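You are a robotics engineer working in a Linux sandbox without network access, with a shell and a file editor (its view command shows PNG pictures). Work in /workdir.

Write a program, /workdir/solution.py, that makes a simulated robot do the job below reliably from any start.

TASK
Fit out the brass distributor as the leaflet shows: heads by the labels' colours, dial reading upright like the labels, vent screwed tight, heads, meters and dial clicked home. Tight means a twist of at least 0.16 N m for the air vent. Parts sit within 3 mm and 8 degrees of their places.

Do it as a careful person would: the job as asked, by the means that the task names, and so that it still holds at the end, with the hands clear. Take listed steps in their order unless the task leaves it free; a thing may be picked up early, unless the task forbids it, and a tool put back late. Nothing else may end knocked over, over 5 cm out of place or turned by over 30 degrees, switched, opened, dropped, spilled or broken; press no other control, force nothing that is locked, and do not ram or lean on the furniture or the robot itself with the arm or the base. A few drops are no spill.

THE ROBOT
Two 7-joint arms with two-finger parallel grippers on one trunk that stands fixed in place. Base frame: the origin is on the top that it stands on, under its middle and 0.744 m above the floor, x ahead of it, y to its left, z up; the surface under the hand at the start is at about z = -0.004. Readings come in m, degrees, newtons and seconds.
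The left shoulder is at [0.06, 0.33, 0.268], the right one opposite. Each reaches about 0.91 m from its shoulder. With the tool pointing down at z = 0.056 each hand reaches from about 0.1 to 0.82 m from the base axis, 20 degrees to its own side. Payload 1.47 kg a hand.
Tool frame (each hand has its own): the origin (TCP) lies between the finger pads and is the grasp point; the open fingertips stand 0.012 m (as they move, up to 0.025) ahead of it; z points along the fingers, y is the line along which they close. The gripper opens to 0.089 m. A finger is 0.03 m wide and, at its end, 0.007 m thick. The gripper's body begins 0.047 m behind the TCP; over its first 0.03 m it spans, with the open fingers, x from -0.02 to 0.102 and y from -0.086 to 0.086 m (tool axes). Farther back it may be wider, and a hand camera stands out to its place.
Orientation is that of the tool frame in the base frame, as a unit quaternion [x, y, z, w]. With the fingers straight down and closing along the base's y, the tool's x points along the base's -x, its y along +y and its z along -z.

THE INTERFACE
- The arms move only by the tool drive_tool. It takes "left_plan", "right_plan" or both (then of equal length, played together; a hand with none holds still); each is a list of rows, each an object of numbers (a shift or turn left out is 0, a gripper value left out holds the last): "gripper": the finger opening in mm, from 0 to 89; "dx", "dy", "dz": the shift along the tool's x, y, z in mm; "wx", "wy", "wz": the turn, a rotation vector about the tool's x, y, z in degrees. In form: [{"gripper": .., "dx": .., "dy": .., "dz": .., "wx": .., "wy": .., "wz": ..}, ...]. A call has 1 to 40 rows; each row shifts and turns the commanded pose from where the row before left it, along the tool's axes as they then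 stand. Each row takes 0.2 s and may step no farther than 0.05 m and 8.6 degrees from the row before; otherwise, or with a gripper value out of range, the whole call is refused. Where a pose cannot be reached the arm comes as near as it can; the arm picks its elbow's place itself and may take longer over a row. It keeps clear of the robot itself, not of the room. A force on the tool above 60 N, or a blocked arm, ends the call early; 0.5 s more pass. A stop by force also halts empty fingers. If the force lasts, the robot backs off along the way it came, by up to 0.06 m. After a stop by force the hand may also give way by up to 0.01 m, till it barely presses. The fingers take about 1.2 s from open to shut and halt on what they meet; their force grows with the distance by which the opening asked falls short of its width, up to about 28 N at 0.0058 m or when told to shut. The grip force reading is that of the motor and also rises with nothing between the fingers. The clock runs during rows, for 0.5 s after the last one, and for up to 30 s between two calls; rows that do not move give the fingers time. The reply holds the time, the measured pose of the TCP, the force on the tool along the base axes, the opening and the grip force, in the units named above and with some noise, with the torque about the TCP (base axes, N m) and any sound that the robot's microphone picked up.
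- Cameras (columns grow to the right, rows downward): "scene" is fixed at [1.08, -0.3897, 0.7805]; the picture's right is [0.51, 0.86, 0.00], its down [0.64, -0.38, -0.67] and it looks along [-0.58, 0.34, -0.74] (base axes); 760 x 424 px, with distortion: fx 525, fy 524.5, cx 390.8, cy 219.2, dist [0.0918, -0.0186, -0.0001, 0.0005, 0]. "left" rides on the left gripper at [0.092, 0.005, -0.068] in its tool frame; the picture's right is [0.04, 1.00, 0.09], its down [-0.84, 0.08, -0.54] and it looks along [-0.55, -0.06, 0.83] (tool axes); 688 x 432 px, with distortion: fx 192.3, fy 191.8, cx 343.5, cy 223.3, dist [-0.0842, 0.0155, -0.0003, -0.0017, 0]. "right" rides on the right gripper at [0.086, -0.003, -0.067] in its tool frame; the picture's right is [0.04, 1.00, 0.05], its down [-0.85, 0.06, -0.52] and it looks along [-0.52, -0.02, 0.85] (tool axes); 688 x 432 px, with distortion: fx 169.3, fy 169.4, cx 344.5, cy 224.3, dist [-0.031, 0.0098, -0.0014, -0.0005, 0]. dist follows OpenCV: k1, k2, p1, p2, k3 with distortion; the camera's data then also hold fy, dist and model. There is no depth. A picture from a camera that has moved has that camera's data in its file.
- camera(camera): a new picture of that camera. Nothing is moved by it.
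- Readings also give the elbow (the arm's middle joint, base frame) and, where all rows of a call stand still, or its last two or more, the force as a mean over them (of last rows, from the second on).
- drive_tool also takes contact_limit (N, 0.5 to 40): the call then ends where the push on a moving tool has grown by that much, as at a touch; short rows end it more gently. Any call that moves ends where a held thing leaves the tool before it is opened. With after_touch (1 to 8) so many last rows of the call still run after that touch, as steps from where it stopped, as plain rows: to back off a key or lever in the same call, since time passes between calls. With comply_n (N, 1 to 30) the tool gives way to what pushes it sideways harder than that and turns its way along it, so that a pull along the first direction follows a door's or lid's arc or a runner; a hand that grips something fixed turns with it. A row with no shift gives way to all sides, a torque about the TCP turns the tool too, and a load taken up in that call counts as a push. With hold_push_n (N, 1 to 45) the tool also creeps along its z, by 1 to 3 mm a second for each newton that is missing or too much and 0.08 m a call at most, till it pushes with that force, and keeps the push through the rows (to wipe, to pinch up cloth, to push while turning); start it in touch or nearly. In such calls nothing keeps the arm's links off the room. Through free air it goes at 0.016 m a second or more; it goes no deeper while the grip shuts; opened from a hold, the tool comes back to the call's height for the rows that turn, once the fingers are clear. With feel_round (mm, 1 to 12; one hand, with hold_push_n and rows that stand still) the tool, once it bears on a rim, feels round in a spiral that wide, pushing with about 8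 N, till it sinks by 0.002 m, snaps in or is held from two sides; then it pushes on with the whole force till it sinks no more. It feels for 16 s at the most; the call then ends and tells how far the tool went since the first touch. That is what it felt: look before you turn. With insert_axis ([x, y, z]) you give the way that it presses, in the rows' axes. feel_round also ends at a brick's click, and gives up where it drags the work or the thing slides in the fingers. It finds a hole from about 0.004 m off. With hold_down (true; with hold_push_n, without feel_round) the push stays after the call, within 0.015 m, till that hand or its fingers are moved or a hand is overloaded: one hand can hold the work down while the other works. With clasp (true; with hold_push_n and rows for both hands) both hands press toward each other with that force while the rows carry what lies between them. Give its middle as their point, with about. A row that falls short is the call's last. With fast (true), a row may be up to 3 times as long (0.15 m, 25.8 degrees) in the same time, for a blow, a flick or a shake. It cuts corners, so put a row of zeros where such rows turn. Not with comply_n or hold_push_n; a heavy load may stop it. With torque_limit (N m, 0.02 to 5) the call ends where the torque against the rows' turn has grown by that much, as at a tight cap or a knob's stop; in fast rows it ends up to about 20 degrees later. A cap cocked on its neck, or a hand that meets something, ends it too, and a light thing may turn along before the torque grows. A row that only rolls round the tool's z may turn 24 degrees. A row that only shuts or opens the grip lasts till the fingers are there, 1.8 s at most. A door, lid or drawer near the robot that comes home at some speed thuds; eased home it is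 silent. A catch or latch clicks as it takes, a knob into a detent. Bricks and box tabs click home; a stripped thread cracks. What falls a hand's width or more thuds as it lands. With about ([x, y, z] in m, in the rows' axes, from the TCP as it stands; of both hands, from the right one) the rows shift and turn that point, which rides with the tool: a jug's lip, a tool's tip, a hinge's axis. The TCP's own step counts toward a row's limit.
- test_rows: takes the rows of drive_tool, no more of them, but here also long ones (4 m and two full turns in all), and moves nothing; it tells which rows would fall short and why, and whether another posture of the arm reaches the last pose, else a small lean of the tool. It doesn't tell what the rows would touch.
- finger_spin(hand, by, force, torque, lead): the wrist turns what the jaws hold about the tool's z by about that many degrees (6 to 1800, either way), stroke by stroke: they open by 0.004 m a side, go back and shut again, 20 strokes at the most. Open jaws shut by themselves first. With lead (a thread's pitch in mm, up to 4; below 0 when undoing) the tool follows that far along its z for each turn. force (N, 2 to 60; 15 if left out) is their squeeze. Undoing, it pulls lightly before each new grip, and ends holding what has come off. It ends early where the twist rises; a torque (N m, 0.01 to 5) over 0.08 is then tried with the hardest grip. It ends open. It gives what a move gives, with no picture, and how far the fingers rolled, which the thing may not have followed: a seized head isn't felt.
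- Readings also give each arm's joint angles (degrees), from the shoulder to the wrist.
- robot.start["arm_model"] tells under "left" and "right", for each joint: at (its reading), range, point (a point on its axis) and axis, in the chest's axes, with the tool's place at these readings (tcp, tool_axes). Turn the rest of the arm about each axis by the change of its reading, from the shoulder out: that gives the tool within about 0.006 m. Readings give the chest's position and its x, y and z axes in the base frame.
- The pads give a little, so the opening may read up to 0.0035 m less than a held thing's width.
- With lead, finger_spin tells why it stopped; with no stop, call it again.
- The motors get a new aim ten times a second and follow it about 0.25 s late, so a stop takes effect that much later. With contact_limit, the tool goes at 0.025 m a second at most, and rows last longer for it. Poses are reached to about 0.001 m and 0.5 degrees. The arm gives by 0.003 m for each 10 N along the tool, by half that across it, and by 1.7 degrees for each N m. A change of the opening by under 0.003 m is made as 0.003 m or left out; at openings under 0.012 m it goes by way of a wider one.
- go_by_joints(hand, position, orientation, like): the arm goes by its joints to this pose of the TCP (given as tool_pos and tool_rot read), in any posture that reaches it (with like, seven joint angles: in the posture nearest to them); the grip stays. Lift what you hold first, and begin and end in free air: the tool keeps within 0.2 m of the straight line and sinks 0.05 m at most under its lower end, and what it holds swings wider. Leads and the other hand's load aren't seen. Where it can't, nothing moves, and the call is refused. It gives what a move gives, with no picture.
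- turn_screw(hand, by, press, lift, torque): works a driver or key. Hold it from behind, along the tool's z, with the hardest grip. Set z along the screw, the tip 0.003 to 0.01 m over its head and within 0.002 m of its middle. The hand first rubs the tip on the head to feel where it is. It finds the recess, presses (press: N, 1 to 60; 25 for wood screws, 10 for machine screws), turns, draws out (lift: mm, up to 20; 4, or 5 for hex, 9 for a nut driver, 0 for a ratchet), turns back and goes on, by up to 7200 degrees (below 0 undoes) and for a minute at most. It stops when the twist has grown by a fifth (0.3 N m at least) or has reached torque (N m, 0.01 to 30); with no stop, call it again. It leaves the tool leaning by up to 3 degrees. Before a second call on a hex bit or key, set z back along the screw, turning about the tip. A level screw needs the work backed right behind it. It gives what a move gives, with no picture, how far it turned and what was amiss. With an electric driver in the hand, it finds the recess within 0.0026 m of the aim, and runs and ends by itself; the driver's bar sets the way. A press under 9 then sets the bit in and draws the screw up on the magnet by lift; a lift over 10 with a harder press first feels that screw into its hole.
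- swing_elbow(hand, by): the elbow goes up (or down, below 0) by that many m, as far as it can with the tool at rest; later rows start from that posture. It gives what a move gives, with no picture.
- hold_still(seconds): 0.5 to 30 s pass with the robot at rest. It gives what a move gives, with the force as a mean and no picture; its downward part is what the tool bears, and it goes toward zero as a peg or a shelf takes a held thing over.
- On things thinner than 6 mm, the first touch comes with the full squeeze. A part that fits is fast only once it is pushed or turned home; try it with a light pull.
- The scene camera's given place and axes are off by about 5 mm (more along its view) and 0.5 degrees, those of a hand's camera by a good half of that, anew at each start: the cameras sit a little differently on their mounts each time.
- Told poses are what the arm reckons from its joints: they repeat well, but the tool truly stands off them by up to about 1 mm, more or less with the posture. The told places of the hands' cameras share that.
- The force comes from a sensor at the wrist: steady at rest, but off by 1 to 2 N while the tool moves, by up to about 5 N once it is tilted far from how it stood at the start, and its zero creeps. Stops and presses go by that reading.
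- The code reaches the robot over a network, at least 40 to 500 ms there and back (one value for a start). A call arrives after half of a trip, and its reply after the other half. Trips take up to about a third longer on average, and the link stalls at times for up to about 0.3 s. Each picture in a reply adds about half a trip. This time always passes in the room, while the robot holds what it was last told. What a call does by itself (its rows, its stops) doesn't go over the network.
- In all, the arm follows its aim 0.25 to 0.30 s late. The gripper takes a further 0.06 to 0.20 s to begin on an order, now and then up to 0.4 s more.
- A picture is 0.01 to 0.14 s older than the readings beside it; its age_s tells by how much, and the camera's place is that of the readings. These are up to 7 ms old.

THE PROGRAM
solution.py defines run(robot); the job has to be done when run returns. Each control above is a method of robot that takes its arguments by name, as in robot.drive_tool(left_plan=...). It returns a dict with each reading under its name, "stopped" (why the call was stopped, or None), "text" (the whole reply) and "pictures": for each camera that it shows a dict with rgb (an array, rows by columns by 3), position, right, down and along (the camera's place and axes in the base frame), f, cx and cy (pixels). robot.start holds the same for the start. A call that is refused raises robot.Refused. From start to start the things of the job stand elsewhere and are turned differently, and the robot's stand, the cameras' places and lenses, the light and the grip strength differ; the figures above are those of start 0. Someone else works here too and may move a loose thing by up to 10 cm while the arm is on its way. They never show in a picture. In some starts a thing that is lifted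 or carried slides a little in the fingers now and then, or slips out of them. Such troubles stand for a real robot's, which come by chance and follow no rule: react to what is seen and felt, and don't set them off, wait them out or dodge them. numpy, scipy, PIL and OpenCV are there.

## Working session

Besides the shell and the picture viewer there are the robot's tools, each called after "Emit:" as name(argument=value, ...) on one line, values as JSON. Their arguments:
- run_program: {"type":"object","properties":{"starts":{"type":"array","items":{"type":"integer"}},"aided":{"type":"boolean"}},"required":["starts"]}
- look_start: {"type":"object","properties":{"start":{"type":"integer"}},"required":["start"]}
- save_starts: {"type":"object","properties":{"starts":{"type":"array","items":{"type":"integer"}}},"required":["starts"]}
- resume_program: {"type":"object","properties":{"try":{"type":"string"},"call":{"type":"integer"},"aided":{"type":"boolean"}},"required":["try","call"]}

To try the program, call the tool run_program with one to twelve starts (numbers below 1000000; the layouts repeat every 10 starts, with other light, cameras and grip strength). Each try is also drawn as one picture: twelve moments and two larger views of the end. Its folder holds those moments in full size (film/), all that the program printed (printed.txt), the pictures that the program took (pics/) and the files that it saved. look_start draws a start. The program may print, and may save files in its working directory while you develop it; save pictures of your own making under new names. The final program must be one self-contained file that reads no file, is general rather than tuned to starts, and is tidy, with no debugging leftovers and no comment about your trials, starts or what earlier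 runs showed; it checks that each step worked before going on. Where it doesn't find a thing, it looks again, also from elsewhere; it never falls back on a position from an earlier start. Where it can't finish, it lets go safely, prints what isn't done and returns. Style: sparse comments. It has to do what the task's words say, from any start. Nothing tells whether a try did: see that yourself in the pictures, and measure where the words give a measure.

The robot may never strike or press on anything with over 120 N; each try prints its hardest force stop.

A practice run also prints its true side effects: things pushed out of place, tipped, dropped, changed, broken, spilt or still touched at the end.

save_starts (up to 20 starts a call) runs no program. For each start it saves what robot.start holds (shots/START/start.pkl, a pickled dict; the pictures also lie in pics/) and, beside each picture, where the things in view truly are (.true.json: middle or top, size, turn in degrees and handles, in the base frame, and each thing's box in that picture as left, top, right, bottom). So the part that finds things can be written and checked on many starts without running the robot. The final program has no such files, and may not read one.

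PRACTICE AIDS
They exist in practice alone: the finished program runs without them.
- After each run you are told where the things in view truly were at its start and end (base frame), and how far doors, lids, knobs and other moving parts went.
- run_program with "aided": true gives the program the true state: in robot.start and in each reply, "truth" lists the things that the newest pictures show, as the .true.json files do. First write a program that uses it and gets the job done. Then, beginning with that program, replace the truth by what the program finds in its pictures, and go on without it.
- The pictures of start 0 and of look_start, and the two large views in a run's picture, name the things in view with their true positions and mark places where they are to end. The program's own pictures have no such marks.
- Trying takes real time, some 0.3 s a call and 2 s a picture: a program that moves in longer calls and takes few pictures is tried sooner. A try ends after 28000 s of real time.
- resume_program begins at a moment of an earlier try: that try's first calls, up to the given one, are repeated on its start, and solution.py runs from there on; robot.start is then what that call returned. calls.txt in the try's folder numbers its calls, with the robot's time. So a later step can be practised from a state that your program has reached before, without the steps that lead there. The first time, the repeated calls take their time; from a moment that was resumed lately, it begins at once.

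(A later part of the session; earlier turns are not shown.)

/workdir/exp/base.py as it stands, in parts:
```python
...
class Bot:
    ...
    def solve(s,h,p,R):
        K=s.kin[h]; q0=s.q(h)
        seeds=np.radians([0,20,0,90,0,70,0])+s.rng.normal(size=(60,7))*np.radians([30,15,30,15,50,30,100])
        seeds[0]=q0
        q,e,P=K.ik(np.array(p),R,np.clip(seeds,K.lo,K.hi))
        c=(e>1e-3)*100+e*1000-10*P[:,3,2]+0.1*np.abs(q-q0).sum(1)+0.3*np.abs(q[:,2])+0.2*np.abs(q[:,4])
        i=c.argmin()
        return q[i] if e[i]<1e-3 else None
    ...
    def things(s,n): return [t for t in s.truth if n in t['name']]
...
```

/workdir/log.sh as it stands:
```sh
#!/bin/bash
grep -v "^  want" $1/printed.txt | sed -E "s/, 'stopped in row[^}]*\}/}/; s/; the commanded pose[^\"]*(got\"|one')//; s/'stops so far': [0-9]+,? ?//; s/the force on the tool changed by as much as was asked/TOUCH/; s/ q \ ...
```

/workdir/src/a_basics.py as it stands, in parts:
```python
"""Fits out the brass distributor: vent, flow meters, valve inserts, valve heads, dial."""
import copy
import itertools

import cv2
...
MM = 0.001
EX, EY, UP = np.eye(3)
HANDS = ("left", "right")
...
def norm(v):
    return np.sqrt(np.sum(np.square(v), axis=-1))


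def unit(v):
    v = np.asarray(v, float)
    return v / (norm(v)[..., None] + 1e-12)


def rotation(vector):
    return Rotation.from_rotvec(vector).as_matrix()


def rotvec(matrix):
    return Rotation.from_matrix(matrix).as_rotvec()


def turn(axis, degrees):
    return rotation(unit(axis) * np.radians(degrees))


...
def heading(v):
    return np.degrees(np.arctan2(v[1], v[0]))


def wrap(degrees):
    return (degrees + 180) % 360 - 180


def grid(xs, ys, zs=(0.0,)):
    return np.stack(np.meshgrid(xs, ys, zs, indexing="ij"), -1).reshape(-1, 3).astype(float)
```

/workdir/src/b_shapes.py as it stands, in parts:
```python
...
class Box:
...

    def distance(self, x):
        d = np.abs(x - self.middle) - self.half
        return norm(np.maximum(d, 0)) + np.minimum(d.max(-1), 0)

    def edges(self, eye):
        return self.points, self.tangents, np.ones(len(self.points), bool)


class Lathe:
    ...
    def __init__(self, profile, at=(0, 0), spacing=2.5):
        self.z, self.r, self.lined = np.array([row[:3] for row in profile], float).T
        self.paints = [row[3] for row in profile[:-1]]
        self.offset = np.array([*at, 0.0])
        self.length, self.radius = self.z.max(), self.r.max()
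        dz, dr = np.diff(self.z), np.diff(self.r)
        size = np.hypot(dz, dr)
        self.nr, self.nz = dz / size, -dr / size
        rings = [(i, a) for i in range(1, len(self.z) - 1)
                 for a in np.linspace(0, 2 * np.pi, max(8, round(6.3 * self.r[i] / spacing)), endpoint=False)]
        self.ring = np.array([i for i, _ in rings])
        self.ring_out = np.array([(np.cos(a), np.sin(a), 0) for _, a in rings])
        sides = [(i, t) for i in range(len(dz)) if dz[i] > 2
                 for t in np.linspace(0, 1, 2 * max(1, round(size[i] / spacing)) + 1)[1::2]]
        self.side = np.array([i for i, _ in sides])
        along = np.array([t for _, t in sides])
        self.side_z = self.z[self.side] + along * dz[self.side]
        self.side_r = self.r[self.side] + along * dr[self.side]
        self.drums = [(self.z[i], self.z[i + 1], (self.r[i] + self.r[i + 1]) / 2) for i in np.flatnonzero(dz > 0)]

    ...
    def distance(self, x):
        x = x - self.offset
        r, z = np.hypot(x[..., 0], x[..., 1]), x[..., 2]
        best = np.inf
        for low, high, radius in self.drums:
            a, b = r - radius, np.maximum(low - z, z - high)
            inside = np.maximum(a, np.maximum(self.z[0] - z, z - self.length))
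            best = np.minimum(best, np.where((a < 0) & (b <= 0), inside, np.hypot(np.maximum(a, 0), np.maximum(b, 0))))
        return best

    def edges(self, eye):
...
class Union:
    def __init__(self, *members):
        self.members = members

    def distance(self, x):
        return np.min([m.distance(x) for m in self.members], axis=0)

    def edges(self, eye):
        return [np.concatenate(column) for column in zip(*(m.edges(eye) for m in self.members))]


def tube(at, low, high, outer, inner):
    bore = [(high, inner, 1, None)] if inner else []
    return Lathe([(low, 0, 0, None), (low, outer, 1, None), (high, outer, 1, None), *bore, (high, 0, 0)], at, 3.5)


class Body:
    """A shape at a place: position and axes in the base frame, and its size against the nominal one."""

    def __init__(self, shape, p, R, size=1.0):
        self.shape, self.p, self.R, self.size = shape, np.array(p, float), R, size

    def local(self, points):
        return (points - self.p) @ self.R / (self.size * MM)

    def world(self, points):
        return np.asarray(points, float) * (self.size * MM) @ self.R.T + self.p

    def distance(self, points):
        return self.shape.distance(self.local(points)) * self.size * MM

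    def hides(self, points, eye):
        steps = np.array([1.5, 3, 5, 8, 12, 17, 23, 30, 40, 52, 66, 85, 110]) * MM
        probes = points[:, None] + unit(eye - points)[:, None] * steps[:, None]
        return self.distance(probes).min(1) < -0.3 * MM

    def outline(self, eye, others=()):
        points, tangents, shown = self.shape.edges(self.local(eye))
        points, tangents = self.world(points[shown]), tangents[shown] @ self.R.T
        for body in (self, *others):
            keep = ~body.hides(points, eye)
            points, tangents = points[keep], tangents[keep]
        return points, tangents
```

View /workdir/v/a.png

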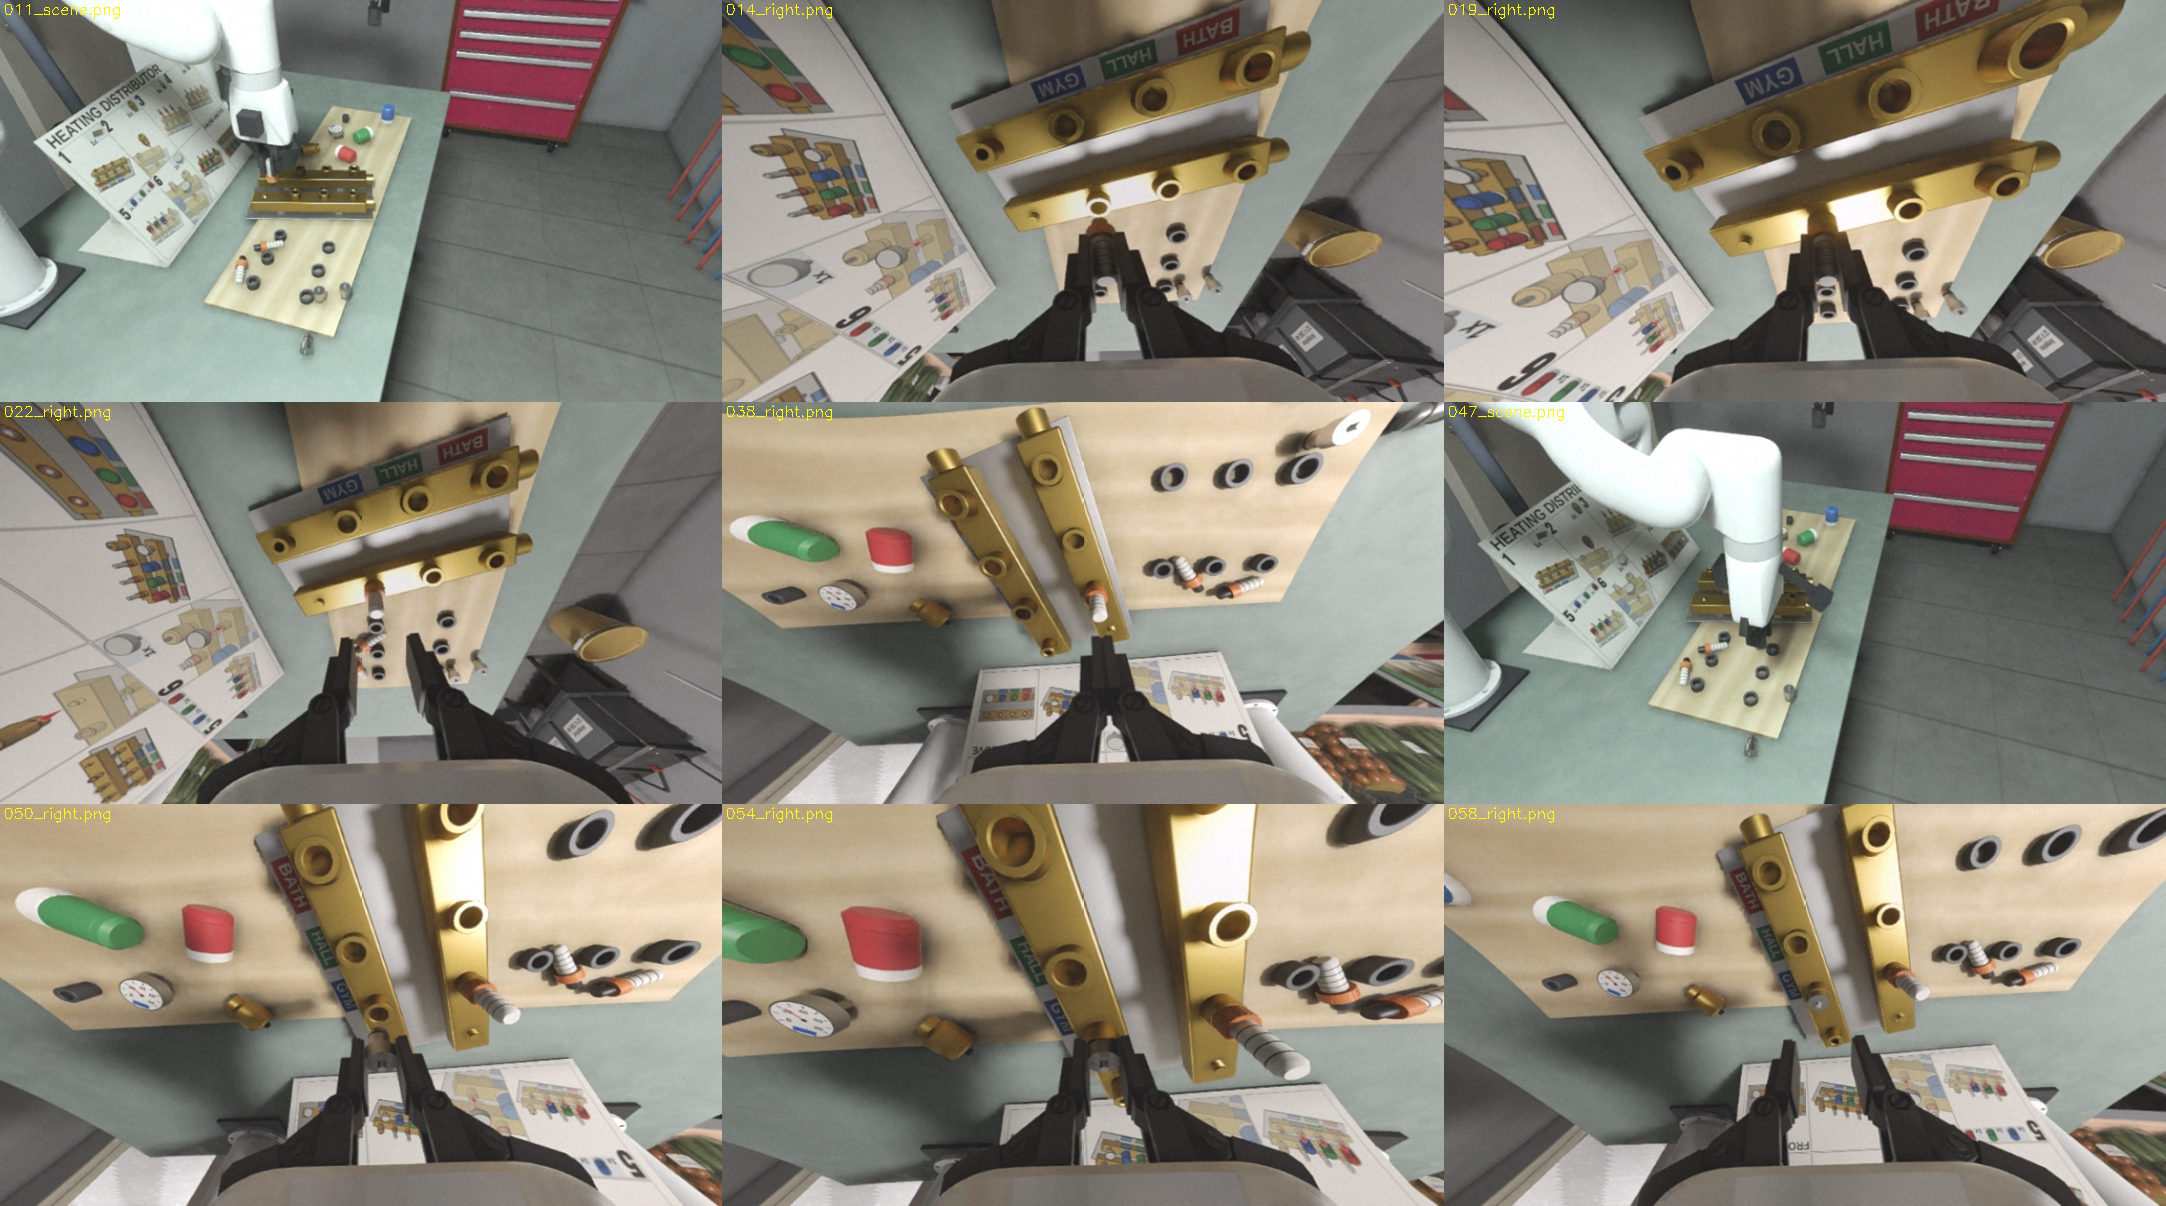

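```bash
cd /workdir && cat > src/d_gripper.py <<'E'
# ---------------------------------------------------------------- the robot's own shape

def finger_reach(gap):
    """How far the fingertips stand ahead of the TCP at this opening, both in mm."""
    return np.sqrt(55 ** 2 - (gap / 2 - 9) ** 2) - 30


def prism(x_range, corners, spacing):
    """Points on the sides of a polygon in the tool's y and z, drawn out along its x."""
    corners = np.array(corners, float)
    rim = np.vstack([np.linspace(a, b, int(norm(b - a) / spacing) + 1, endpoint=False)
                     for a, b in zip(corners, np.roll(corners, -1, 0))])
    xs = np.linspace(*x_range, int(np.ptp(x_range) / spacing) + 2)
    return np.vstack([np.column_stack([np.full(len(rim), x), rim]) for x in xs]) * MM


@functools.lru_cache(None)
def gripper_pieces(gap):
    """Convex pieces in the tool frame, each with the distance that it is to keep from things."""
    y, tip, wide = gap / 2, finger_reach(gap), 49 + 0.43 * gap
    finger = [
        (prism((-15.5, 15.5), [(y, tip), (y + 7, tip), (y + 7, tip - 39), (y, tip - 39)], 6.5), 0),
        (prism((-9, 9), [(y + 12, tip - 10), (y + 13, tip - 36)], 9.5), 0),
        (prism((-14, 14), [(y + 3, tip - 46), (y + 18, tip - 42), (y + 20, tip - 56), (16, -66)], 16), 1),
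        (prism((-8, 8), [(y + 18, tip - 42), (y + 33, tip - 57), (wide, tip - 70), (wide, tip - 92)], 17), 3)]
    pieces = [(points * (1, side, 1), margin) for side in (-1, 1) for points, margin in finger]
    return pieces + [
        (prism((-25, 25), [(-48, -47), (48, -47), (52, -75), (-52, -75)], 18), 6),
        (prism((-57, -28), [(-18, -82), (18, -82), (18, -125), (-18, -125)], 30), 8),
        (prism((73, 115), [(-23, -62), (23, -62), (23, -102), (-23, -102)], 22), 8)]


@functools.lru_cache(None)
def gripper_cloud(gap):
    pieces = gripper_pieces(gap)
    balls = np.array([(0, 20, -95, 42), (0, -20, -95, 42), (0, 0, -130, 52), (0, 0, -170, 52), (58, 0, -115, 32)]) * MM
    points = np.vstack([points for points, _ in pieces] + [balls[:, :3]])
    margins = np.concatenate([np.full(len(points), margin * MM) for points, margin in pieces] + [balls[:, 3]])
    return points, margins
E
cat > src/e_vision.py <<'E'
# ---------------------------------------------------------------- pictures

TONES = np.array([[1 / 3, 1.2, 0.6], [1 / 3, -1.2, 0.6], [1 / 3, 0, -1.2]], np.float32)


class View:
    """One picture. mount is the camera's correction (shift, turn), shared by all of its pictures."""

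    def __init__(self, name, picture, mount):
        self.name, self.mount, self.shift = name, mount, np.zeros(3)
        self.position = np.array(picture["position"], float)
        self.frame = rotation(rotvec(np.array([picture[k] for k in ("right", "down", "along")], float).T))
        self.f, self.fy = float(picture["f"]), float(picture.get("fy", picture["f"]))
        self.cx, self.cy = float(picture["cx"]), float(picture["cy"])
        self.dist = [float(k) for k in picture.get("dist", np.zeros(5))]
        self.rgb = cv2.GaussianBlur(np.asarray(picture["rgb"], np.float32), (0, 0), 0.6)
        self.tones = self.rgb @ TONES
        self.free = np.zeros(self.rgb.shape[:2], np.uint8)
        self.free[4:-4, 4:-4] = 1
        self.settle()

    def settle(self):
        self.eye = self.position + self.frame @ self.mount[:3] + self.shift
        self.axes = self.frame @ rotation(self.mount[3:])

    def project(self, points):
        c = (points - self.eye.astype(points.dtype)) @ self.axes.astype(points.dtype)
        depth = np.maximum(c[..., 2], 1e-4)
        x, y = c[..., 0] / depth, c[..., 1] / depth
        r2 = x * x + y * y
        k1, k2, p1, p2, k3 = self.dist
        capped = np.minimum(r2, 3.5)
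        radial, fade = 1 + capped * (k1 + capped * (k2 + capped * k3)), capped / (r2 + 1e-9)
        u = x * radial + fade * (2 * p1 * x * y + p2 * (r2 + 2 * x * x))
        v = y * radial + fade * (p1 * (r2 + 2 * y * y) + 2 * p2 * x * y)
        pixels = np.stack([u * self.f + self.cx, v * self.fy + self.cy], -1)
        pixels[r2 > 3.5] = -1000
        return pixels

    def pixel_size(self, points):
        return np.maximum((points - self.eye) @ self.axes[:, 2], 0.7 * norm(points - self.eye)) / self.f

    def cover(self, points, border=9):
        """Leaves the convex hull of these points out of account."""
        pixels = self.project(points)
        pixels = pixels[pixels[:, 0] > -999].astype(np.int32)
        if len(pixels) > 2:
            hull = cv2.convexHull(pixels)
            cv2.fillConvexPoly(self.free, hull, 0)
            cv2.polylines(self.free, [hull], True, 0, border)

    def shows(self, points):
        return sample(self.free, self.project(points), cv2.INTER_NEAREST) > 0

    def tint(self, weights):
        return np.log(self.rgb + 8) @ np.array(weights, np.float32)


def sample(image, pixels, mode=cv2.INTER_LINEAR):
    flat = pixels.reshape(-1, 2)
    padded = np.zeros((len(flat) // 512 * 512 + 512, 2), np.float32)
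    padded[:len(flat)] = flat
    values = cv2.remap(image, padded.reshape(-1, 512, 2), None, mode, borderMode=cv2.BORDER_REPLICATE)
    return values.reshape(-1, *image.shape[2:])[:len(flat)].reshape(*pixels.shape[:-1], *image.shape[2:])


class EdgeMatch:
    """The edges that a picture shows within about reach (mm) of a body's outline."""

    def __init__(self, body, view, reach, others=()):
        points, tangents = body.outline(view.eye, others, view.shows)
        pixels = view.project(points)
        slopes = np.stack([(view.project(points + 1e-5 * e) - pixels) / 1e-5 for e in np.eye(3)], -1).clip(-2e4, 2e4)
        normals = unit(np.einsum("nij,nj->ni", slopes, tangents))[:, ::-1] * (1, -1)
        width = np.clip(reach * MM / view.pixel_size(points), min(0.8 * reach, 1.0), 9)[:, None]
        steps = np.arange(-round(6 * width.max(initial=0)) - 4, round(6 * width.max(initial=0)) + 5) / 2
        profile = sample(view.tones, pixels[:, None] + normals[:, None] * steps[:, None], cv2.INTER_CUBIC)
        rise = norm(profile[:, 2:] - profile[:, :-2])
        before, here, after = rise[:, :-2], rise[:, 1:-1], rise[:, 2:]
        offsets = steps[2:-2] + np.clip(0.25 * (before - after) / np.minimum(before - 2 * here + after, -1e-6), -1, 1)
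        strength = ((here > before) & (here >= after)) * here ** 2 / (here ** 2 + (0.05 * profile[:, 2:-2, 0] + 1.3) ** 2)
        strength = strength * np.exp(-0.5 * (offsets / (1.5 * width)) ** 2)
        self.points, self.pixels, self.support = points, pixels, strength.max(1)
        self.slopes = np.einsum("ni,nij->nj", normals, slopes)
        self.offsets = offsets[np.arange(len(points)), strength.argmax(1)]
        self.weights = self.support / (1 + (self.offsets / width[:, 0]) ** 2) / np.maximum(width[:, 0], 1) ** 2

    def motion_slopes(self, pivot):
        return np.hstack([self.slopes, np.cross(self.points - pivot, self.slopes)])


def leeway(across, up, tilt, yaw):
    """The likely error of a pose, in mm and degrees, as columns of shifts and turns."""
    return np.diag([across * MM, across * MM, up * MM, *np.radians([tilt, tilt, yaw])])


def refine(body, views, freedom, reaches, others=(), pivot=(0, 0, 0)):
    """Moves the body onto the edges seen and returns the share of its outline that they bear out."""
    spent, support = np.zeros(freedom.shape[1]), np.zeros(0)
    for reach in reaches:
        middle = body.world(pivot)
        matches = [EdgeMatch(body, view, reach, others) for view in views]
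        J = np.vstack([m.motion_slopes(middle) for m in matches]) @ freedom
        weights, offsets, support = (np.concatenate([getattr(m, k) for m in matches])
                                     for k in ("weights", "offsets", "support"))
        step = np.linalg.solve(J.T @ (J * weights[:, None]) + np.eye(len(spent)), J.T @ (weights * offsets) - spent)
        spent += step
        body.nudge(freedom @ step, middle)
    return support.sum() / (len(support) + 5)


def adjust(bodies, freedoms, views, reaches, others=()):
    """Fits the bodies' poses, their common size and the cameras' mounts together."""
    names = sorted({view.name for view in views})
    mounts = [next(view.mount for view in views if view.name == name) for name in names]
    mount_errors = [np.repeat((0.005, 0.009) if name == "scene" else (0.003, 0.006), 3) for name in names]
    first_mount, shift_error, size_error = 1 + 6 * len(bodies), 0.4 * MM, 0.04
    first_view = first_mount + 6 * len(names)
    spent = np.concatenate([np.zeros(first_mount), *[m / e for m, e in zip(mounts, mount_errors)],
                            *[view.shift / shift_error for view in views]])
    for reach in reaches:
        H, g = np.eye(len(spent)), -spent
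        for (i, view), (k, body) in itertools.product(enumerate(views), enumerate(bodies)):
            match = EdgeMatch(body, view, reach, [b for b in (*bodies, *others) if b is not body])
            camera = names.index(view.name)
            J = np.zeros((len(match.points), len(spent)))
            J[:, 0] = np.sum(match.slopes * (match.points - body.p), 1) * size_error
            J[:, 1 + 6 * k:][:, :6] = match.motion_slopes(body.p) @ freedoms[k]
            J[:, first_mount + 6 * camera:][:, :6] = (
                -match.motion_slopes(view.eye) @ np.kron(np.eye(2), view.axes) * mount_errors[camera])
            J[:, first_view + 3 * i:][:, :3] = -match.slopes * shift_error
            H, g = H + J.T @ (J * match.weights[:, None]), g + J.T @ (match.weights * match.offsets)
        step = np.linalg.solve(H, g)
        spent = spent + step
        for k, body in enumerate(bodies):
            body.size += step[0] * size_error
            body.nudge(freedoms[k] @ step[1 + 6 * k:][:6], body.p)
        for k, mount in enumerate(mounts):
            mount += step[first_mount + 6 * k:][:6] * mount_errors[k]
        for i, view in enumerate(views):
            view.shift = view.shift + step[first_view + 3 * i:][:3] * shift_error
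            view.settle()


def peaks(scores, features, apart, count):
    """Indices of the best scores whose features lie apart from each other."""
    scores, chosen = scores.copy(), []
    while len(chosen) < count and np.isfinite(scores).any():
        chosen.append(int(scores.argmax()))
        scores[norm(features - features[chosen[-1]]) < apart] = -np.inf
    return chosen


def sweep(views, images, inside, outside, places, yaws, enough, count):
    """Flat poses at which the images are higher at the inside points than at the outside ones."""
    scores = np.zeros((len(yaws), len(places)))
    for k, yaw in enumerate(yaws):
        points = (np.stack([inside, outside]) * MM @ turn(UP, yaw).T + places[:, None, None]).astype(np.float32)
        total, seen = 0, 0.5 * len(inside)
        for view, image in zip(views, images):
            pixels = view.project(points)
            values, valid = sample(image, pixels), sample(view.free, pixels, cv2.INTER_NEAREST).min(1)
            total = total + (np.clip((values[:, 0] - values[:, 1]) / enough, -1, 1) * valid).sum(1)
            seen = seen + valid.sum(1)
        scores[k] = total / seen
    poses = np.array([(*place, 0.15 * np.cos(a), 0.15 * np.sin(a)) for a in np.radians(yaws) for place in places])
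    return [(scores.flat[i], poses[i, :3], turn(UP, heading(poses[i, 3:])))
            for i in peaks(scores.ravel(), poses, 0.035, count)]


def border(half_x, half_y, inset, counts):
    xs, ys = (np.linspace(-0.88, 0.88, n) * half for n, half in zip(counts, (half_x, half_y)))
    return np.vstack([grid(xs, (inset - half_y, half_y - inset)), grid((inset - half_x, half_x - inset), ys)])


def best_fit(candidates, views, freedom, reaches, others=()):
    """Of (score, body) pairs, the body that the edges bear out best after fitting, and how well."""
    fits = [(refine(body, views, freedom, reaches, others), score, body) for score, body in candidates]
    support, _, body = max(fits, key=lambda fit: fit[0] + 0.5 * fit[1])
    return body, support


def find_distributor(views, size, height):
    xs = np.linspace(-108, 108, 7)
    inside = np.vstack([grid(xs, (FRONT - 6, FRONT + 6, BACK - 6, BACK + 6), (36,)), grid((-108, 108), (FRONT, BACK) * 3, (36,))])
    outside = np.vstack([grid(xs, (FRONT - 40, 9, 9, BACK + 40), (30,)), grid((-160, 142), (FRONT, BACK) * 3, (30,))])
    places = grid(np.arange(0.3, 0.72, 0.014), np.arange(-0.3, 0.3, 0.014), (height,))
    found = sweep(views, [view.tint((1, 0, -1)) for view in views], inside * size, outside * size, places,
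                  np.arange(0, 180, 5), 0.5, 2)
    candidates = []
    for score, p, R in found:
        body = Body(DISTRIBUTOR, p, R, size)
        candidates += [(score, body), (score, Body(DISTRIBUTOR, body.world((-6, FRONT + BACK, 0)), R @ turn(UP, 180), size))]
    return best_fit(candidates, views, leeway(10, 3, 0.1, 4), (6, 5, 4, 3, 2, 2, 1.5))


def find_board(views, distributor):
    places = grid(np.arange(0.3, 0.72, 0.016), np.arange(-0.3, 0.3, 0.016), (distributor.p[2],))
    inside, outside = (border(*BOARD_HALF * distributor.size, inset, (12, 7)) for inset in (14, -14))
    found = sweep(views, [view.tint((1.5, -0.5, -0.8)) for view in views], inside, outside, places,
                  np.arange(0, 180, 2.5), 0.3, 2)
    candidates = [(score, Body(BOARD, p, R @ turn(UP, flip), distributor.size)) for score, p, R in found for flip in (0, 180)]
    return best_fit(candidates, views, leeway(10, 3, 0.05, 3), (8, 6, 4, 3, 3, 2), [distributor])


def find_leaflet(views, table):
    places = grid(np.arange(0.1, 0.46, 0.016), np.arange(-0.4, 0.4, 0.016), (table + 0.008,))
    inside, outside = ((border(210, 148, inset, (10, 8)) + (0, 148, 0)) @ LEAFLET_LEAN.T for inset in (14, -14))
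    images = [cv2.morphologyEx(view.tint((2, -1, 0)), cv2.MORPH_CLOSE, np.ones((7, 7))) for view in views]
    found = sweep(views, images, inside, outside, places, np.arange(30, 151, 4), 0.3, 4)
    candidates = [(score, Body(LEAFLET, p, R @ LEAFLET_LEAN)) for score, p, R in found]
    return best_fit(candidates, views, leeway(12, 4, 0.3, 4), (8, 6, 4, 3, 3))
E
python3 - <<'E'
s=open('/workdir/src/a_basics.py').read()
s=s.replace("import copy\nimport itertools","import copy\nimport functools\nimport itertools")
s=s.replace('''    return np.sqrt(np.sum(np.square(v), axis=-1))''','''    return np.sqrt(np.einsum("...i,...i->...", v, v))''')
open('/workdir/src/a_basics.py','w').write(s)
s=open('/workdir/src/b_shapes.py').read()
s=s.replace('''        self.length, self.radius = self.z.max(), self.r.max()
''','''        self.length, self.radius = self.z.max(), self.r.max()
        self.middle = self.offset + UP * (self.z[0] + self.length) / 2
        self.half = np.array([self.radius, self.radius, (self.length - self.z[0]) / 2])
''')
s=s.replace('''        self.members = members

    def distance(self, x):
        return np.min([m.distance(x) for m in self.members], axis=0)
''','''        self.members = members
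        low, high = np.min([m.middle - m.half for m in members], 0), np.max([m.middle + m.half for m in members], 0)
        self.middle, self.half = (low + high) / 2, (high - low) / 2

    def distance(self, x, far):
        return functools.reduce(np.minimum, (near_distance(m, x, far) for m in self.members))
''')
s=s.replace("    def distance(self, x):\n","    def distance(self, x, far):\n")
s=s.replace("return norm(np.maximum(d, 0)) + np.minimum(d.max(-1), 0)","return np.minimum(norm(np.maximum(d, 0)) + np.minimum(d.max(-1), 0), far)")
s=s.replace("        best = np.inf\n","        best = far\n")
s=s.replace('''def tube(''','''def near_distance(shape, x, far):
    """The signed distance of points from a shape, worked out only up to far."""
    result = np.full(len(x), float(far))
    near = np.flatnonzero(np.abs(x[:, 0] - shape.middle[0]) < shape.half[0] + far)
    for k in (2, 1):
        near = near[np.abs(x[near, k] - shape.middle[k]) < shape.half[k] + far]
    if len(near):
        result[near] = shape.distance(x[near], far)
    return result


def tube(''')
s=s[:s.index("    def distance(self, points):")]+'''    def nudge(self, motion, pivot):
        spin = rotation(motion[3:])
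        self.p, self.R = pivot + motion[:3] + spin @ (self.p - pivot), spin @ self.R

    def at(self, p, R):
        twin = copy.copy(self)
        twin.p, twin.R = np.array(p, float), R
        return twin

    def distance(self, points, far=0.1):
        scale = self.size * MM
        return near_distance(self.shape, self.local(points.reshape(-1, 3)), far / scale).reshape(points.shape[:-1]) * scale

    def hides(self, points, eye):
        steps = np.array([1.5, 3, 5, 8, 12, 17, 23, 30, 40, 52, 66, 85, 110]) * MM
        probes = points[:, None] + unit(eye - points)[:, None] * steps[:, None]
        return self.distance(probes, 0).min(1) < -0.3 * MM

    def outline(self, eye, others=(), shows=None):
        points, tangents, keep = self.shape.edges(self.local(eye))
        points, tangents = self.world(points), tangents @ self.R.T
        if shows:
            keep = keep & shows(points)
        keep = np.flatnonzero(keep)
        for body in (self, *others):
            keep = keep[~body.hides(points[keep], eye)]
        return points[keep], tangents[keep]
'''
open('/workdir/src/b_shapes.py','w').write(s)
E
cat > exp/lib.py <<'E'
import glob,pickle,json,time,sys,os
for f in sorted(glob.glob('/workdir/src/*.py')): exec(compile(open(f).read(),f,'exec'))
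np.set_printoptions(suppress=True,precision=3,linewidth=170)
def overlay(view,bodies,k=2,others=()):
    im=cv2.resize(np.clip(view.rgb[...,::-1]*(0.6+0.4*view.free[...,None]),0,255).astype('u1'),None,fx=k,fy=k,interpolation=cv2.INTER_CUBIC)
    for b in bodies:
        P,_=b.outline(view.eye,[o for o in others if o is not b])
        for a in view.project(P): cv2.circle(im,tuple(np.round((a+0.5)*k-0.5).astype(int).tolist()),0 if k<2 else 1,(255,0,255),-1)
    return im
def sheet(ims,cols,out):
    h=max(i.shape[0] for i in ims); w=max(i.shape[1] for i in ims)
    ims=[np.pad(i,((0,h-i.shape[0]),(0,w-i.shape[1]),(0,0))) for i in ims]
    while len(ims)%cols: ims.append(ims[0]*0)
    cv2.imwrite(out,np.vstack([np.hstack(ims[i:i+cols]) for i in range(0,len(ims),cols)]))
E
cat > exp/t1.py <<'E'
exec(open('/workdir/exp/lib.py').read())
ims=[]
for s in map(int,sys.argv[1:]):
    if not os.path.exists(f'shots/{s}/start.pkl'): continue
    d=pickle.load(open(f'shots/{s}/start.pkl','rb')); T={t['name']:t for t in json.load(open(f'shots/{s}/pics/000_scene.true.json'))['things']}
    t0=time.time()
    views=[View(k,p,np.zeros(6)) for k,p in d['pictures'].items()]
    for v in views:
        for h in HANDS:
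            p,R=np.array(d[h+'_tool_pos']),Rotation.from_quat(d[h+'_tool_rot']).as_matrix()
            for pts,_ in gripper_pieces(89)[:9]: v.cover(pts@R.T+p)
    D,a=find_distributor(views,1.02,0.004); B,b=find_board(views,D)
    adjust([D,B],[leeway(10,5,.1,3),leeway(10,5,.02,3)],views,(5,4,3,2,2,1.5,1))
    L,c=find_leaflet(views,B.p[2]-0.0087)
    def e(b,n,loc): return np.round((b.world(loc)-T[n]['centre'])*1000).astype(int).tolist(),round(float(wrap(heading(b.R[:,0])-T[n]['yaw'])),1)
    print(s,'%.1fs'%(time.time()-t0),np.array([a,b,c]),e(D,'brass distributor',(0,0,31.8)),e(B,'distributor parts board',(0,0,6)),e(L,'distributor leaflet',np.array([0,96,124])@LEAFLET_LEAN),round(D.size,3),round(T['distributor parts board']['size'][0]/.731,3),flush=True)
    ims+=[overlay(v,[D,B,L],1,[D]) for v in views]
sheet(ims[:12],3,'v/a.png')
E
export OMP_NUM_THREADS=1 OPENBLAS_NUM_THREADS=1; python3 exp/t1.py 10 12 13 14 15 16 17 18 19 > /tmp/o1 & python3 exp/t1.py 0 1 2 3 4 5 6 7 8 9; wait; cat /tmp/o1
```

```text
0 2.0s [0.609 0.684 0.717] ([1, 5, -1], 0.2) ([0, 3, -2], 0.8) ([1, -6, -6], 0.4) 1.009 1.0
1 2.1s [0.413 0.594 0.673] ([5, -14, -8], -0.7) ([-2, -6, 1], 0.1) ([-1, -2, -5], -0.1) 1.036 1.057
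2 2.0s [0.643 0.75  0.798] ([0, 6, -2], -0.2) ([-1, 5, -1], -0.5) ([0, 5, -2], -0.6) 1.016 1.012
3 2.2s [0.472 0.543 0.788] ([12, 0, -3], 0.0) ([-2, 0, 2], -0.6) ([3, 3, 4], 0.2) 1.029 1.051
4 2.1s [0.471 0.454 0.834] ([0, 12, -6], 1.7) ([15, 14, -2], -0.4) ([-2, 2, 8], 0.9) 1.019 1.062
5 2.0s [0.544 0.653 0.723] ([1, -12, 2], 1.1) ([-2, 0, 0], -0.1) ([-1, 0, -3], -0.3) 1.008 1.016
6 2.1s [0.615 0.6   0.827] ([-2, -1, 2], -0.7) ([-1, -2, 1], -0.6) ([2, 0, 5], 0.1) 1.005 1.012
7 2.2s [0.476 0.419 0.689] ([6, 7, 4], -5.4) ([3, -8, 1], -1.3) ([0, 1, -3], -1.1) 1.018 1.062
8 2.1s [0.564 0.654 0.848] ([3, 7, 0], 0.4) ([2, 1, -2], -0.1) ([4, 0, 0], -0.7) 1.008 1.007
9 2.1s [0.549 0.474 0.727] ([-4, 1, -3], -0.3) ([-4, 5, -4], 0.2) ([-3, -9, -3], -0.7) 1.025 1.038
10 2.1s [0.571 0.642 0.674] ([0, -2, 3], -0.3) ([0, -4, 1], 0.2) ([5, -21, -1], -0.2) 1.002 1.0
12 2.0s [0.68  0.727 0.841] ([1, -1, -3], 0.4) ([1, 1, -4], -0.0) ([2, -2, -6], -0.4) 1.011 1.012
13 2.0s [0.607 0.507 0.842] ([-3, -1, 1], -0.1) ([-1, 1, 0], -0.2) ([-1, -1, -2], 0.3) 1.043 1.051
14 2.1s [0.605 0.455 0.65 ] ([2, -2, -8], -0.2) ([-3, -15, -7], 0.6) ([3, 0, -5], 0.7) 1.036 1.062
15 2.1s [0.671 0.708 0.727] ([2, 1, 1], 0.4) ([2, 0, 1], -0.1) ([6, -13, -2], -0.2) 1.015 1.016
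16 2.0s [0.463 0.594 0.672] ([-4, 7, 9], 2.3) ([3, -1, -1], -0.7) ([3, -2, -5], -0.2) 1.013 1.012
17 2.1s [0.473 0.475 0.513] ([10, 6, 2], -6.5) ([6, -6, 0], -1.9) ([-1, 0, -8], 0.9) 1.034 1.062
18 2.0s [0.601 0.669 0.816] ([-3, 0, -1], -0.6) ([-3, 1, -2], 0.3) ([-1, -2, -6], -0.3) 1.01 1.007
19 2.2s [0.664 0.642 0.674] ([-3, -1, 2], -0.2) ([-1, -2, -2], 0.8) ([0, 0, -5], -0.4) 1.031 1.038
```

```bash
cd /workdir && ./log.sh runs/005_start4 330 | sed -n '12,60p'; echo; ./log.sh runs/005_start6 200 | sed -n '20,50p;100,125p'
```

```text
   TRUE air vent [0.404, 0.084, 0.112] 52.0 0 [0.085, 0.139]
dt {'contact_limit': 3} 25.1 [0.4033, 0.0853, 0.1102] F [1.2, -0.2, -2.2] T [0.02, 0.04, 0.02] gap 0.0314 28.0 {'stopped': "stopped in row 11 (left hand): TOUCH}
depth [ 0.00093238 -0.00050884  0.0014968 ]
dt {'hold_push_n': 6, 'feel_round': 3} 34.8 [0.4016, 0.0852, 0.1085] F [0.3, -0.6, 0.5] T [-0.04, -0.03, 0.03] gap 0.0314 27.9 {'stopped': 'stopped in row 3 (left hand): it sank and bears again, or is held from two sides, 'the left tool went since the first touch': [-0.0016, 0.0002, -0.0015]}
depth [ 0.00263238 -0.00040884  0.0031968 ]
   TRUE air vent [0.403, 0.085, 0.085] 52.0 1 [0.057, 0.112]
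finger_spin {'by': 360, 'force': 20, 'torque': 0.2, 'lead': 1.5} 54.6 [0.4055, 0.0852, 0.1081] F [0.1, 0.3, 0.1] T [-0.04, 0.02, 0.0] gap 0.0477 0.0 {'fingers rolled': 360.0, 'strokes': 3}
   TRUE air vent [0.405, 0.085, 0.085] 52.0 0 [0.058, 0.111]
   TRUE brass distributor [0.497, 0.021, 0.041] 118.0 0 [0.007, 0.075]
finger_spin {'by': 360, 'force': 20, 'torque': 0.2, 'lead': 1.5} 83.5 [0.4044, 0.0854, 0.1059] F [-0.4, -0.3, -0.2] T [0.05, -0.06, -0.01] gap 0.0477 0.1 {'fingers rolled': 360.0, 'strokes': 3}
   TRUE air vent [0.405, 0.085, 0.083] 52.0 0 [0.056, 0.11]
   TRUE brass distributor [0.497, 0.021, 0.041] 118.0 0 [0.007, 0.075]
finger_spin {'by': 1200, 'force': 20, 'torque': 0.22, 'lead': 1.5} 141.5 [0.4045, 0.0853, 0.1034] F [-0.3, -0.4, 0.2] T [0.06, -0.04, 0.0] gap 0.0467 0.1 {'stopped': 'the twist at the wrist rose to the torque asked for', 'fingers rolled': 553.0, 'strokes': 6}
   TRUE air vent [0.405, 0.085, 0.08] -144.0 0 [0.053, 0.107]
   TRUE brass distributor [0.497, 0.021, 0.041] 118.0 0 [0.007, 0.075]
dt 143.5 [0.4045, 0.0853, 0.1035] F [-0.3, -0.2, 0.2] T [0.03, -0.04, 0.0] gap 0.0317 27.6
hold_still {'seconds': 0.5} 144.6 [0.45, -0.4503, 0.2499] F [0.1, 0.3, -0.3] T [-0.04, 0.02, 0.0] gap 0.089 0.0
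dt {'torque_limit': 0.25} 145.8 [0.4045, 0.0853, 0.1035] F [-0.4, -0.3, 0.7] T [0.05, -0.03, 0.04] gap 0.0317 27.9 {'stopped': 'stopped in row 3 (left hand): the torque grew by the amount asked}
   TRUE air vent [0.405, 0.085, 0.08] -144.0 0 [0.053, 0.107]
   TRUE brass distributor [0.497, 0.021, 0.041] 118.0 0 [0.007, 0.075]
dt {'torque_limit': 0.25} 147.1 [0.4045, 0.0853, 0.1035] F [-0.2, -0.2, 0.6] T [0.05, 0.0, 0.05] gap 0.0317 28.0 {'stopped': 'stopped in row 2 (left hand): the torque grew by the amount asked}
   TRUE air vent [0.405, 0.085, 0.08] -144.0 0 [0.053, 0.107]
   TRUE brass distributor [0.497, 0.021, 0.041] 118.0 0 [0.007, 0.075]
dt {'torque_limit': 0.25} 148.4 [0.4045, 0.0853, 0.1035] F [0.0, -0.2, 0.2] T [0.04, -0.01, 0.05] gap 0.0317 28.0 {'stopped': 'stopped in row 2 (left hand): the torque grew by the amount asked}
   TRUE air vent [0.405, 0.085, 0.08] -144.0 0 [0.053, 0.107]
   TRUE brass distributor [0.497, 0.021, 0.041] 118.0 0 [0.007, 0.075]
dt {'torque_limit': 0.25} 149.7 [0.4045, 0.0853, 0.1035] F [0.1, -0.3, 0.2] T [0.04, 0.02, 0.05] gap 0.0317 28.0 {'stopped': 'stopped in row 2 (left hand): the torque grew by the amount asked}
   TRUE air vent [0.405, 0.085, 0.08] -144.0 0 [0.053, 0.107]
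   TRUE brass distributor [0.497, 0.021, 0.041] 118.0 0 [0.007, 0.075]
dt 151.4 [0.4045, 0.0853, 0.1034] F [-0.2, -0.2, 0.0] T [0.04, -0.02, 0.0] gap 0.0496 0.1
dt 152.7 [0.4043, 0.0858, 0.1838] F [0.0, 0.2, -0.4] T [-0.02, 0.01, -0.01] gap 0.0496 0.1
   TRUE air vent [0.405, 0.085, 0.08] -144.0 0 [0.053, 0.107]
go_by_joints 155.2 [0.55, 0.3988, 0.3005] F [0.0, 0.3, 0.0] T [-0.04, 0.0, -0.01] gap 0.0496 0.1

   TRUE flow meter [0.455, -0.134, 0.011] -27.0 96 [-0.004, 0.026]
   TRUE flow meter [0.429, -0.204, 0.011] -74.0 96 [-0.003, 0.024]
dt 42.5 [0.4681, -0.0147, 0.1003] F [-0.1, -0.2, 0.3] T [0.03, -0.02, 0.01] gap 0.032 0.1
dt 43.8 [0.4669, -0.013, 0.1751] F [-0.2, -0.1, 0.4] T [0.0, -0.03, 0.0] gap 0.032 0.0
   TRUE flow meter [0.467, -0.014, 0.074] 87.0 1 [0.045, 0.103]
   TRUE flow meter [0.455, -0.134, 0.011] -27.0 96 [-0.004, 0.026]
   TRUE flow meter [0.429, -0.204, 0.011] -74.0 96 [-0.003, 0.024]
dt 45.5 [0.4671, -0.0127, 0.1755] F [-0.3, -0.1, 0.1] T [0.01, -0.05, 0.0] gap 0.0 23.2
go_by_joints 48.0 [0.4668, -0.0137, 0.1729] F [-0.3, -0.1, 0.3] T [0.02, -0.04, 0.0] gap 0.0 23.1
dt 49.5 [0.4672, -0.0145, 0.1332] F [-0.1, -0.2, 0.3] T [0.03, -0.02, 0.01] gap 0.0 22.9
dt {'contact_limit': 3} 51.2 [0.4672, -0.0145, 0.1271] F [-0.6, -0.5, 0.7] T [0.02, -0.05, 0.0] gap 0.0 22.6 {'stopped': "stopped in row 6 (right hand): TOUCH}
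dt {'hold_push_n': 6, 'comply_n': 2} 52.6 [0.4676, -0.0146, 0.1269] F [-0.9, -1.3, 5.0] T [0.0, -0.04, 0.0] gap 0.0 22.3
dt {'hold_push_n': 10, 'comply_n': 2} 54.0 [0.4676, -0.0146, 0.1269] F [-1.3, -0.8, 9.1] T [-0.01, -0.01, 0.01] gap 0.0 21.7
dt {'hold_push_n': 15, 'comply_n': 2} 55.4 [0.4677, -0.0145, 0.1269] F [-2.3, -2.3, 15.4] T [-0.04, 0.02, 0.01] gap 0.0 22.0
dt {'hold_push_n': 20, 'comply_n': 2} 56.9 [0.4678, -0.0142, 0.1268] F [-2.4, -1.6, 19.4] T [-0.05, 0.03, 0.01] gap 0.0 22.5
dt {'hold_push_n': 28, 'comply_n': 2} 58.3 [0.4676, -0.0142, 0.1267] F [-0.9, -0.7, 25.7] T [-0.04, -0.01, 0.0] gap 0.0 22.3
dt {'hold_push_n': 36, 'comply_n': 2} 59.7 [0.4676, -0.0141, 0.1267] F [-1.1, -0.5, 33.8] T [-0.04, 0.01, 0.0] gap 0.0 22.0
dt {'hold_push_n': 44, 'comply_n': 2} 61.1 [0.4676, -0.0141, 0.1267] F [-3.3, -2.2, 43.1] T [-0.07, 0.08, 0.0] gap 0.0 22.3
[ 0.02799314  0.01399657 -0.99951012]
dt 62.4 [0.4609, -0.0197, 0.1671] F [-0.3, 0.0, 0.0] T [0.01, -0.04, 0.0] gap 0.0 22.8
   TRUE flow meter [0.46, -0.019, 0.074] 87.0 1 [0.045, 0.103]
   TRUE flow meter [0.455, -0.134, 0.011] -27.0 96 [-0.004, 0.026]
   TRUE flow meter [0.429, -0.204, 0.011] -74.0 96 [-0.003, 0.024]
dt 64.1 [0.4608, -0.0207, 0.1669] F [-0.2, 0.0, -0.1] T [0.0, -0.03, -0.01] gap 0.036 0.0
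go_by_joints 65.6 [0.5909, -0.2266, 0.1755] F [0.1, -0.3, 0.0] T [0.05, 0.01, 0.0] gap 0.036 0.0
dt 67.1 [0.5917, -0.2248, 0.0618] F [-0.2, -0.1, 0.0] T [0.01, -0.05, 0.0] gap 0.036 0.1
dt {'contact_limit': 8} 68.9 [0.5913, -0.2258, 0.0458] F [-0.5, 0.1, 0.1] T [-0.02, -0.07, 0.0] gap 0.036 0.0
dt 70.5 [0.5913, -0.2258, 0.0459] F [-0.1, -0.1, 0.5] T [0.01, -0.03, 0.0] gap 0.0196 28.4
dt 72.1 [0.5899, -0.2259, 0.1857] F [-0.3, -0.2, -0.7] T [0.04, -0.05, 0.0] gap 0.0196 28.3
SOCK insert [0.44280695 0.05935137 0.06182418]
go_by_joints 74.6 [0.444, 0.0584, 0.1866] F [-0.4, -0.3, -0.2] T [0.05, -0.05, 0.0] gap 0.0196 27.6
dt 143.6 [0.4432, 0.0608, 0.1204] F [-0.1, 0.4, 0.1] T [-0.05, -0.02, 0.0] gap 0.0 20.7
dt {'contact_limit': 3} 145.0 [0.4435, 0.0607, 0.1161] F [-0.5, 0.3, 0.5] T [-0.01, -0.05, 0.0] gap 0.0 20.6 {'stopped': "stopped in row 4 (left hand): TOUCH}
dt {'hold_push_n': 6, 'comply_n': 2} 146.4 [0.4434, 0.0605, 0.1159] F [-1.8, 0.1, 5.3] T [-0.02, 0.11, 0.02] gap 0.0 21.5
dt {'hold_push_n': 10, 'comply_n': 2} 147.8 [0.4433, 0.0602, 0.1152] F [-1.0, -0.4, 8.0] T [-0.02, 0.01, 0.03] gap 0.0 21.8 {'heard': 'snap'}
dt {'hold_push_n': 15, 'comply_n': 2} 149.3 [0.4434, 0.06, 0.1144] F [-2.9, 2.6, 15.5] T [0.05, 0.08, -0.03] gap 0.0 21.9
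dt {'hold_push_n': 20, 'comply_n': 2} 150.7 [0.4429, 0.0604, 0.1142] F [-2.3, 1.3, 19.0] T [0.01, -0.01, 0.0] gap 0.0 21.9
dt {'hold_push_n': 28, 'comply_n': 2} 152.1 [0.4421, 0.0606, 0.1143] F [-1.3, 1.3, 25.7] T [-0.04, -0.16, 0.01] gap 0.0 22.7
dt {'hold_push_n': 36, 'comply_n': 2} 153.5 [0.4419, 0.0607, 0.1142] F [-0.2, 0.9, 32.6] T [0.0, -0.07, -0.01] gap 0.0 22.3
dt {'hold_push_n': 44, 'comply_n': 2} 154.9 [0.4419, 0.0607, 0.1142] F [-1.8, 1.1, 42.3] T [0.04, 0.08, 0.02] gap 0.0 22.1
[ 0.020011   -0.0139779  -0.99970204]
dt 156.2 [0.4332, 0.0671, 0.1557] F [-0.2, 0.3, 0.3] T [-0.04, -0.03, -0.02] gap 0.0 20.8
   TRUE blue valve head [0.433, 0.069, 0.066] 89.0 1 [0.042, 0.089]
dt 158.3 [0.4333, 0.0669, 0.1555] F [-0.2, 0.5, -0.4] T [-0.06, -0.04, -0.02] gap 0.0599 0.1
go_by_joints 159.8 [0.4696, 0.2885, 0.1716] F [0.0, 0.5, -0.3] T [-0.07, -0.02, -0.01] gap 0.0599 0.0
dt 161.3 [0.4703, 0.2867, 0.0576] F [-0.1, 0.1, -0.7] T [-0.01, -0.03, -0.01] gap 0.0599 0.0
dt {'contact_limit': 8} 163.1 [0.4703, 0.2887, 0.0418] F [-0.1, 0.2, -0.2] T [-0.03, -0.03, -0.01] gap 0.0599 0.1
dt 164.7 [0.4699, 0.2884, 0.042] F [-0.1, 0.3, -0.1] T [-0.03, -0.04, 0.0] gap 0.0392 27.1
dt 166.5 [0.4706, 0.2881, 0.1824] F [-0.3, 0.3, -0.9] T [-0.05, -0.06, -0.01] gap 0.0392 26.8
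SOCK dial [0.36987359 0.055968   0.06404835]
go_by_joints 168.9 [0.3706, 0.0561, 0.1851] F [-0.3, 0.1, -0.5] T [-0.01, -0.05, 0.0] gap 0.0392 27.2
dt 171.1 [0.3697, 0.056, 0.1289] F [-0.3, 0.5, -0.4] T [-0.07, -0.05, 0.0] gap 0.0392 27.4
   TRUE temperature dial [0.369, 0.056, 0.104] -167.0 0 [0.088, 0.12]
dt {'contact_limit': 3} 174.1 [0.3695, 0.0557, 0.1018] F [-0.1, 0.3, -0.8] T [-0.04, -0.02, 0.0] gap 0.0392 26.9 {'stopped': "stopped in row 12 (left hand): TOUCH}
depth [0.00061168 0.00041877 0.00324946]
dt {'hold_push_n': 6, 'feel_round': 3} 178.2 [0.3689, 0.0552, 0.0842] F [0.4, -1.3, -2.7] T [-0.03, -0.22, -0.04] gap 0.0392 27.1 {'stopped': 'stopped in row 3 (left hand): it sank and bears again, or
depth [0.00121168 0.00091877 0.02084946]
```

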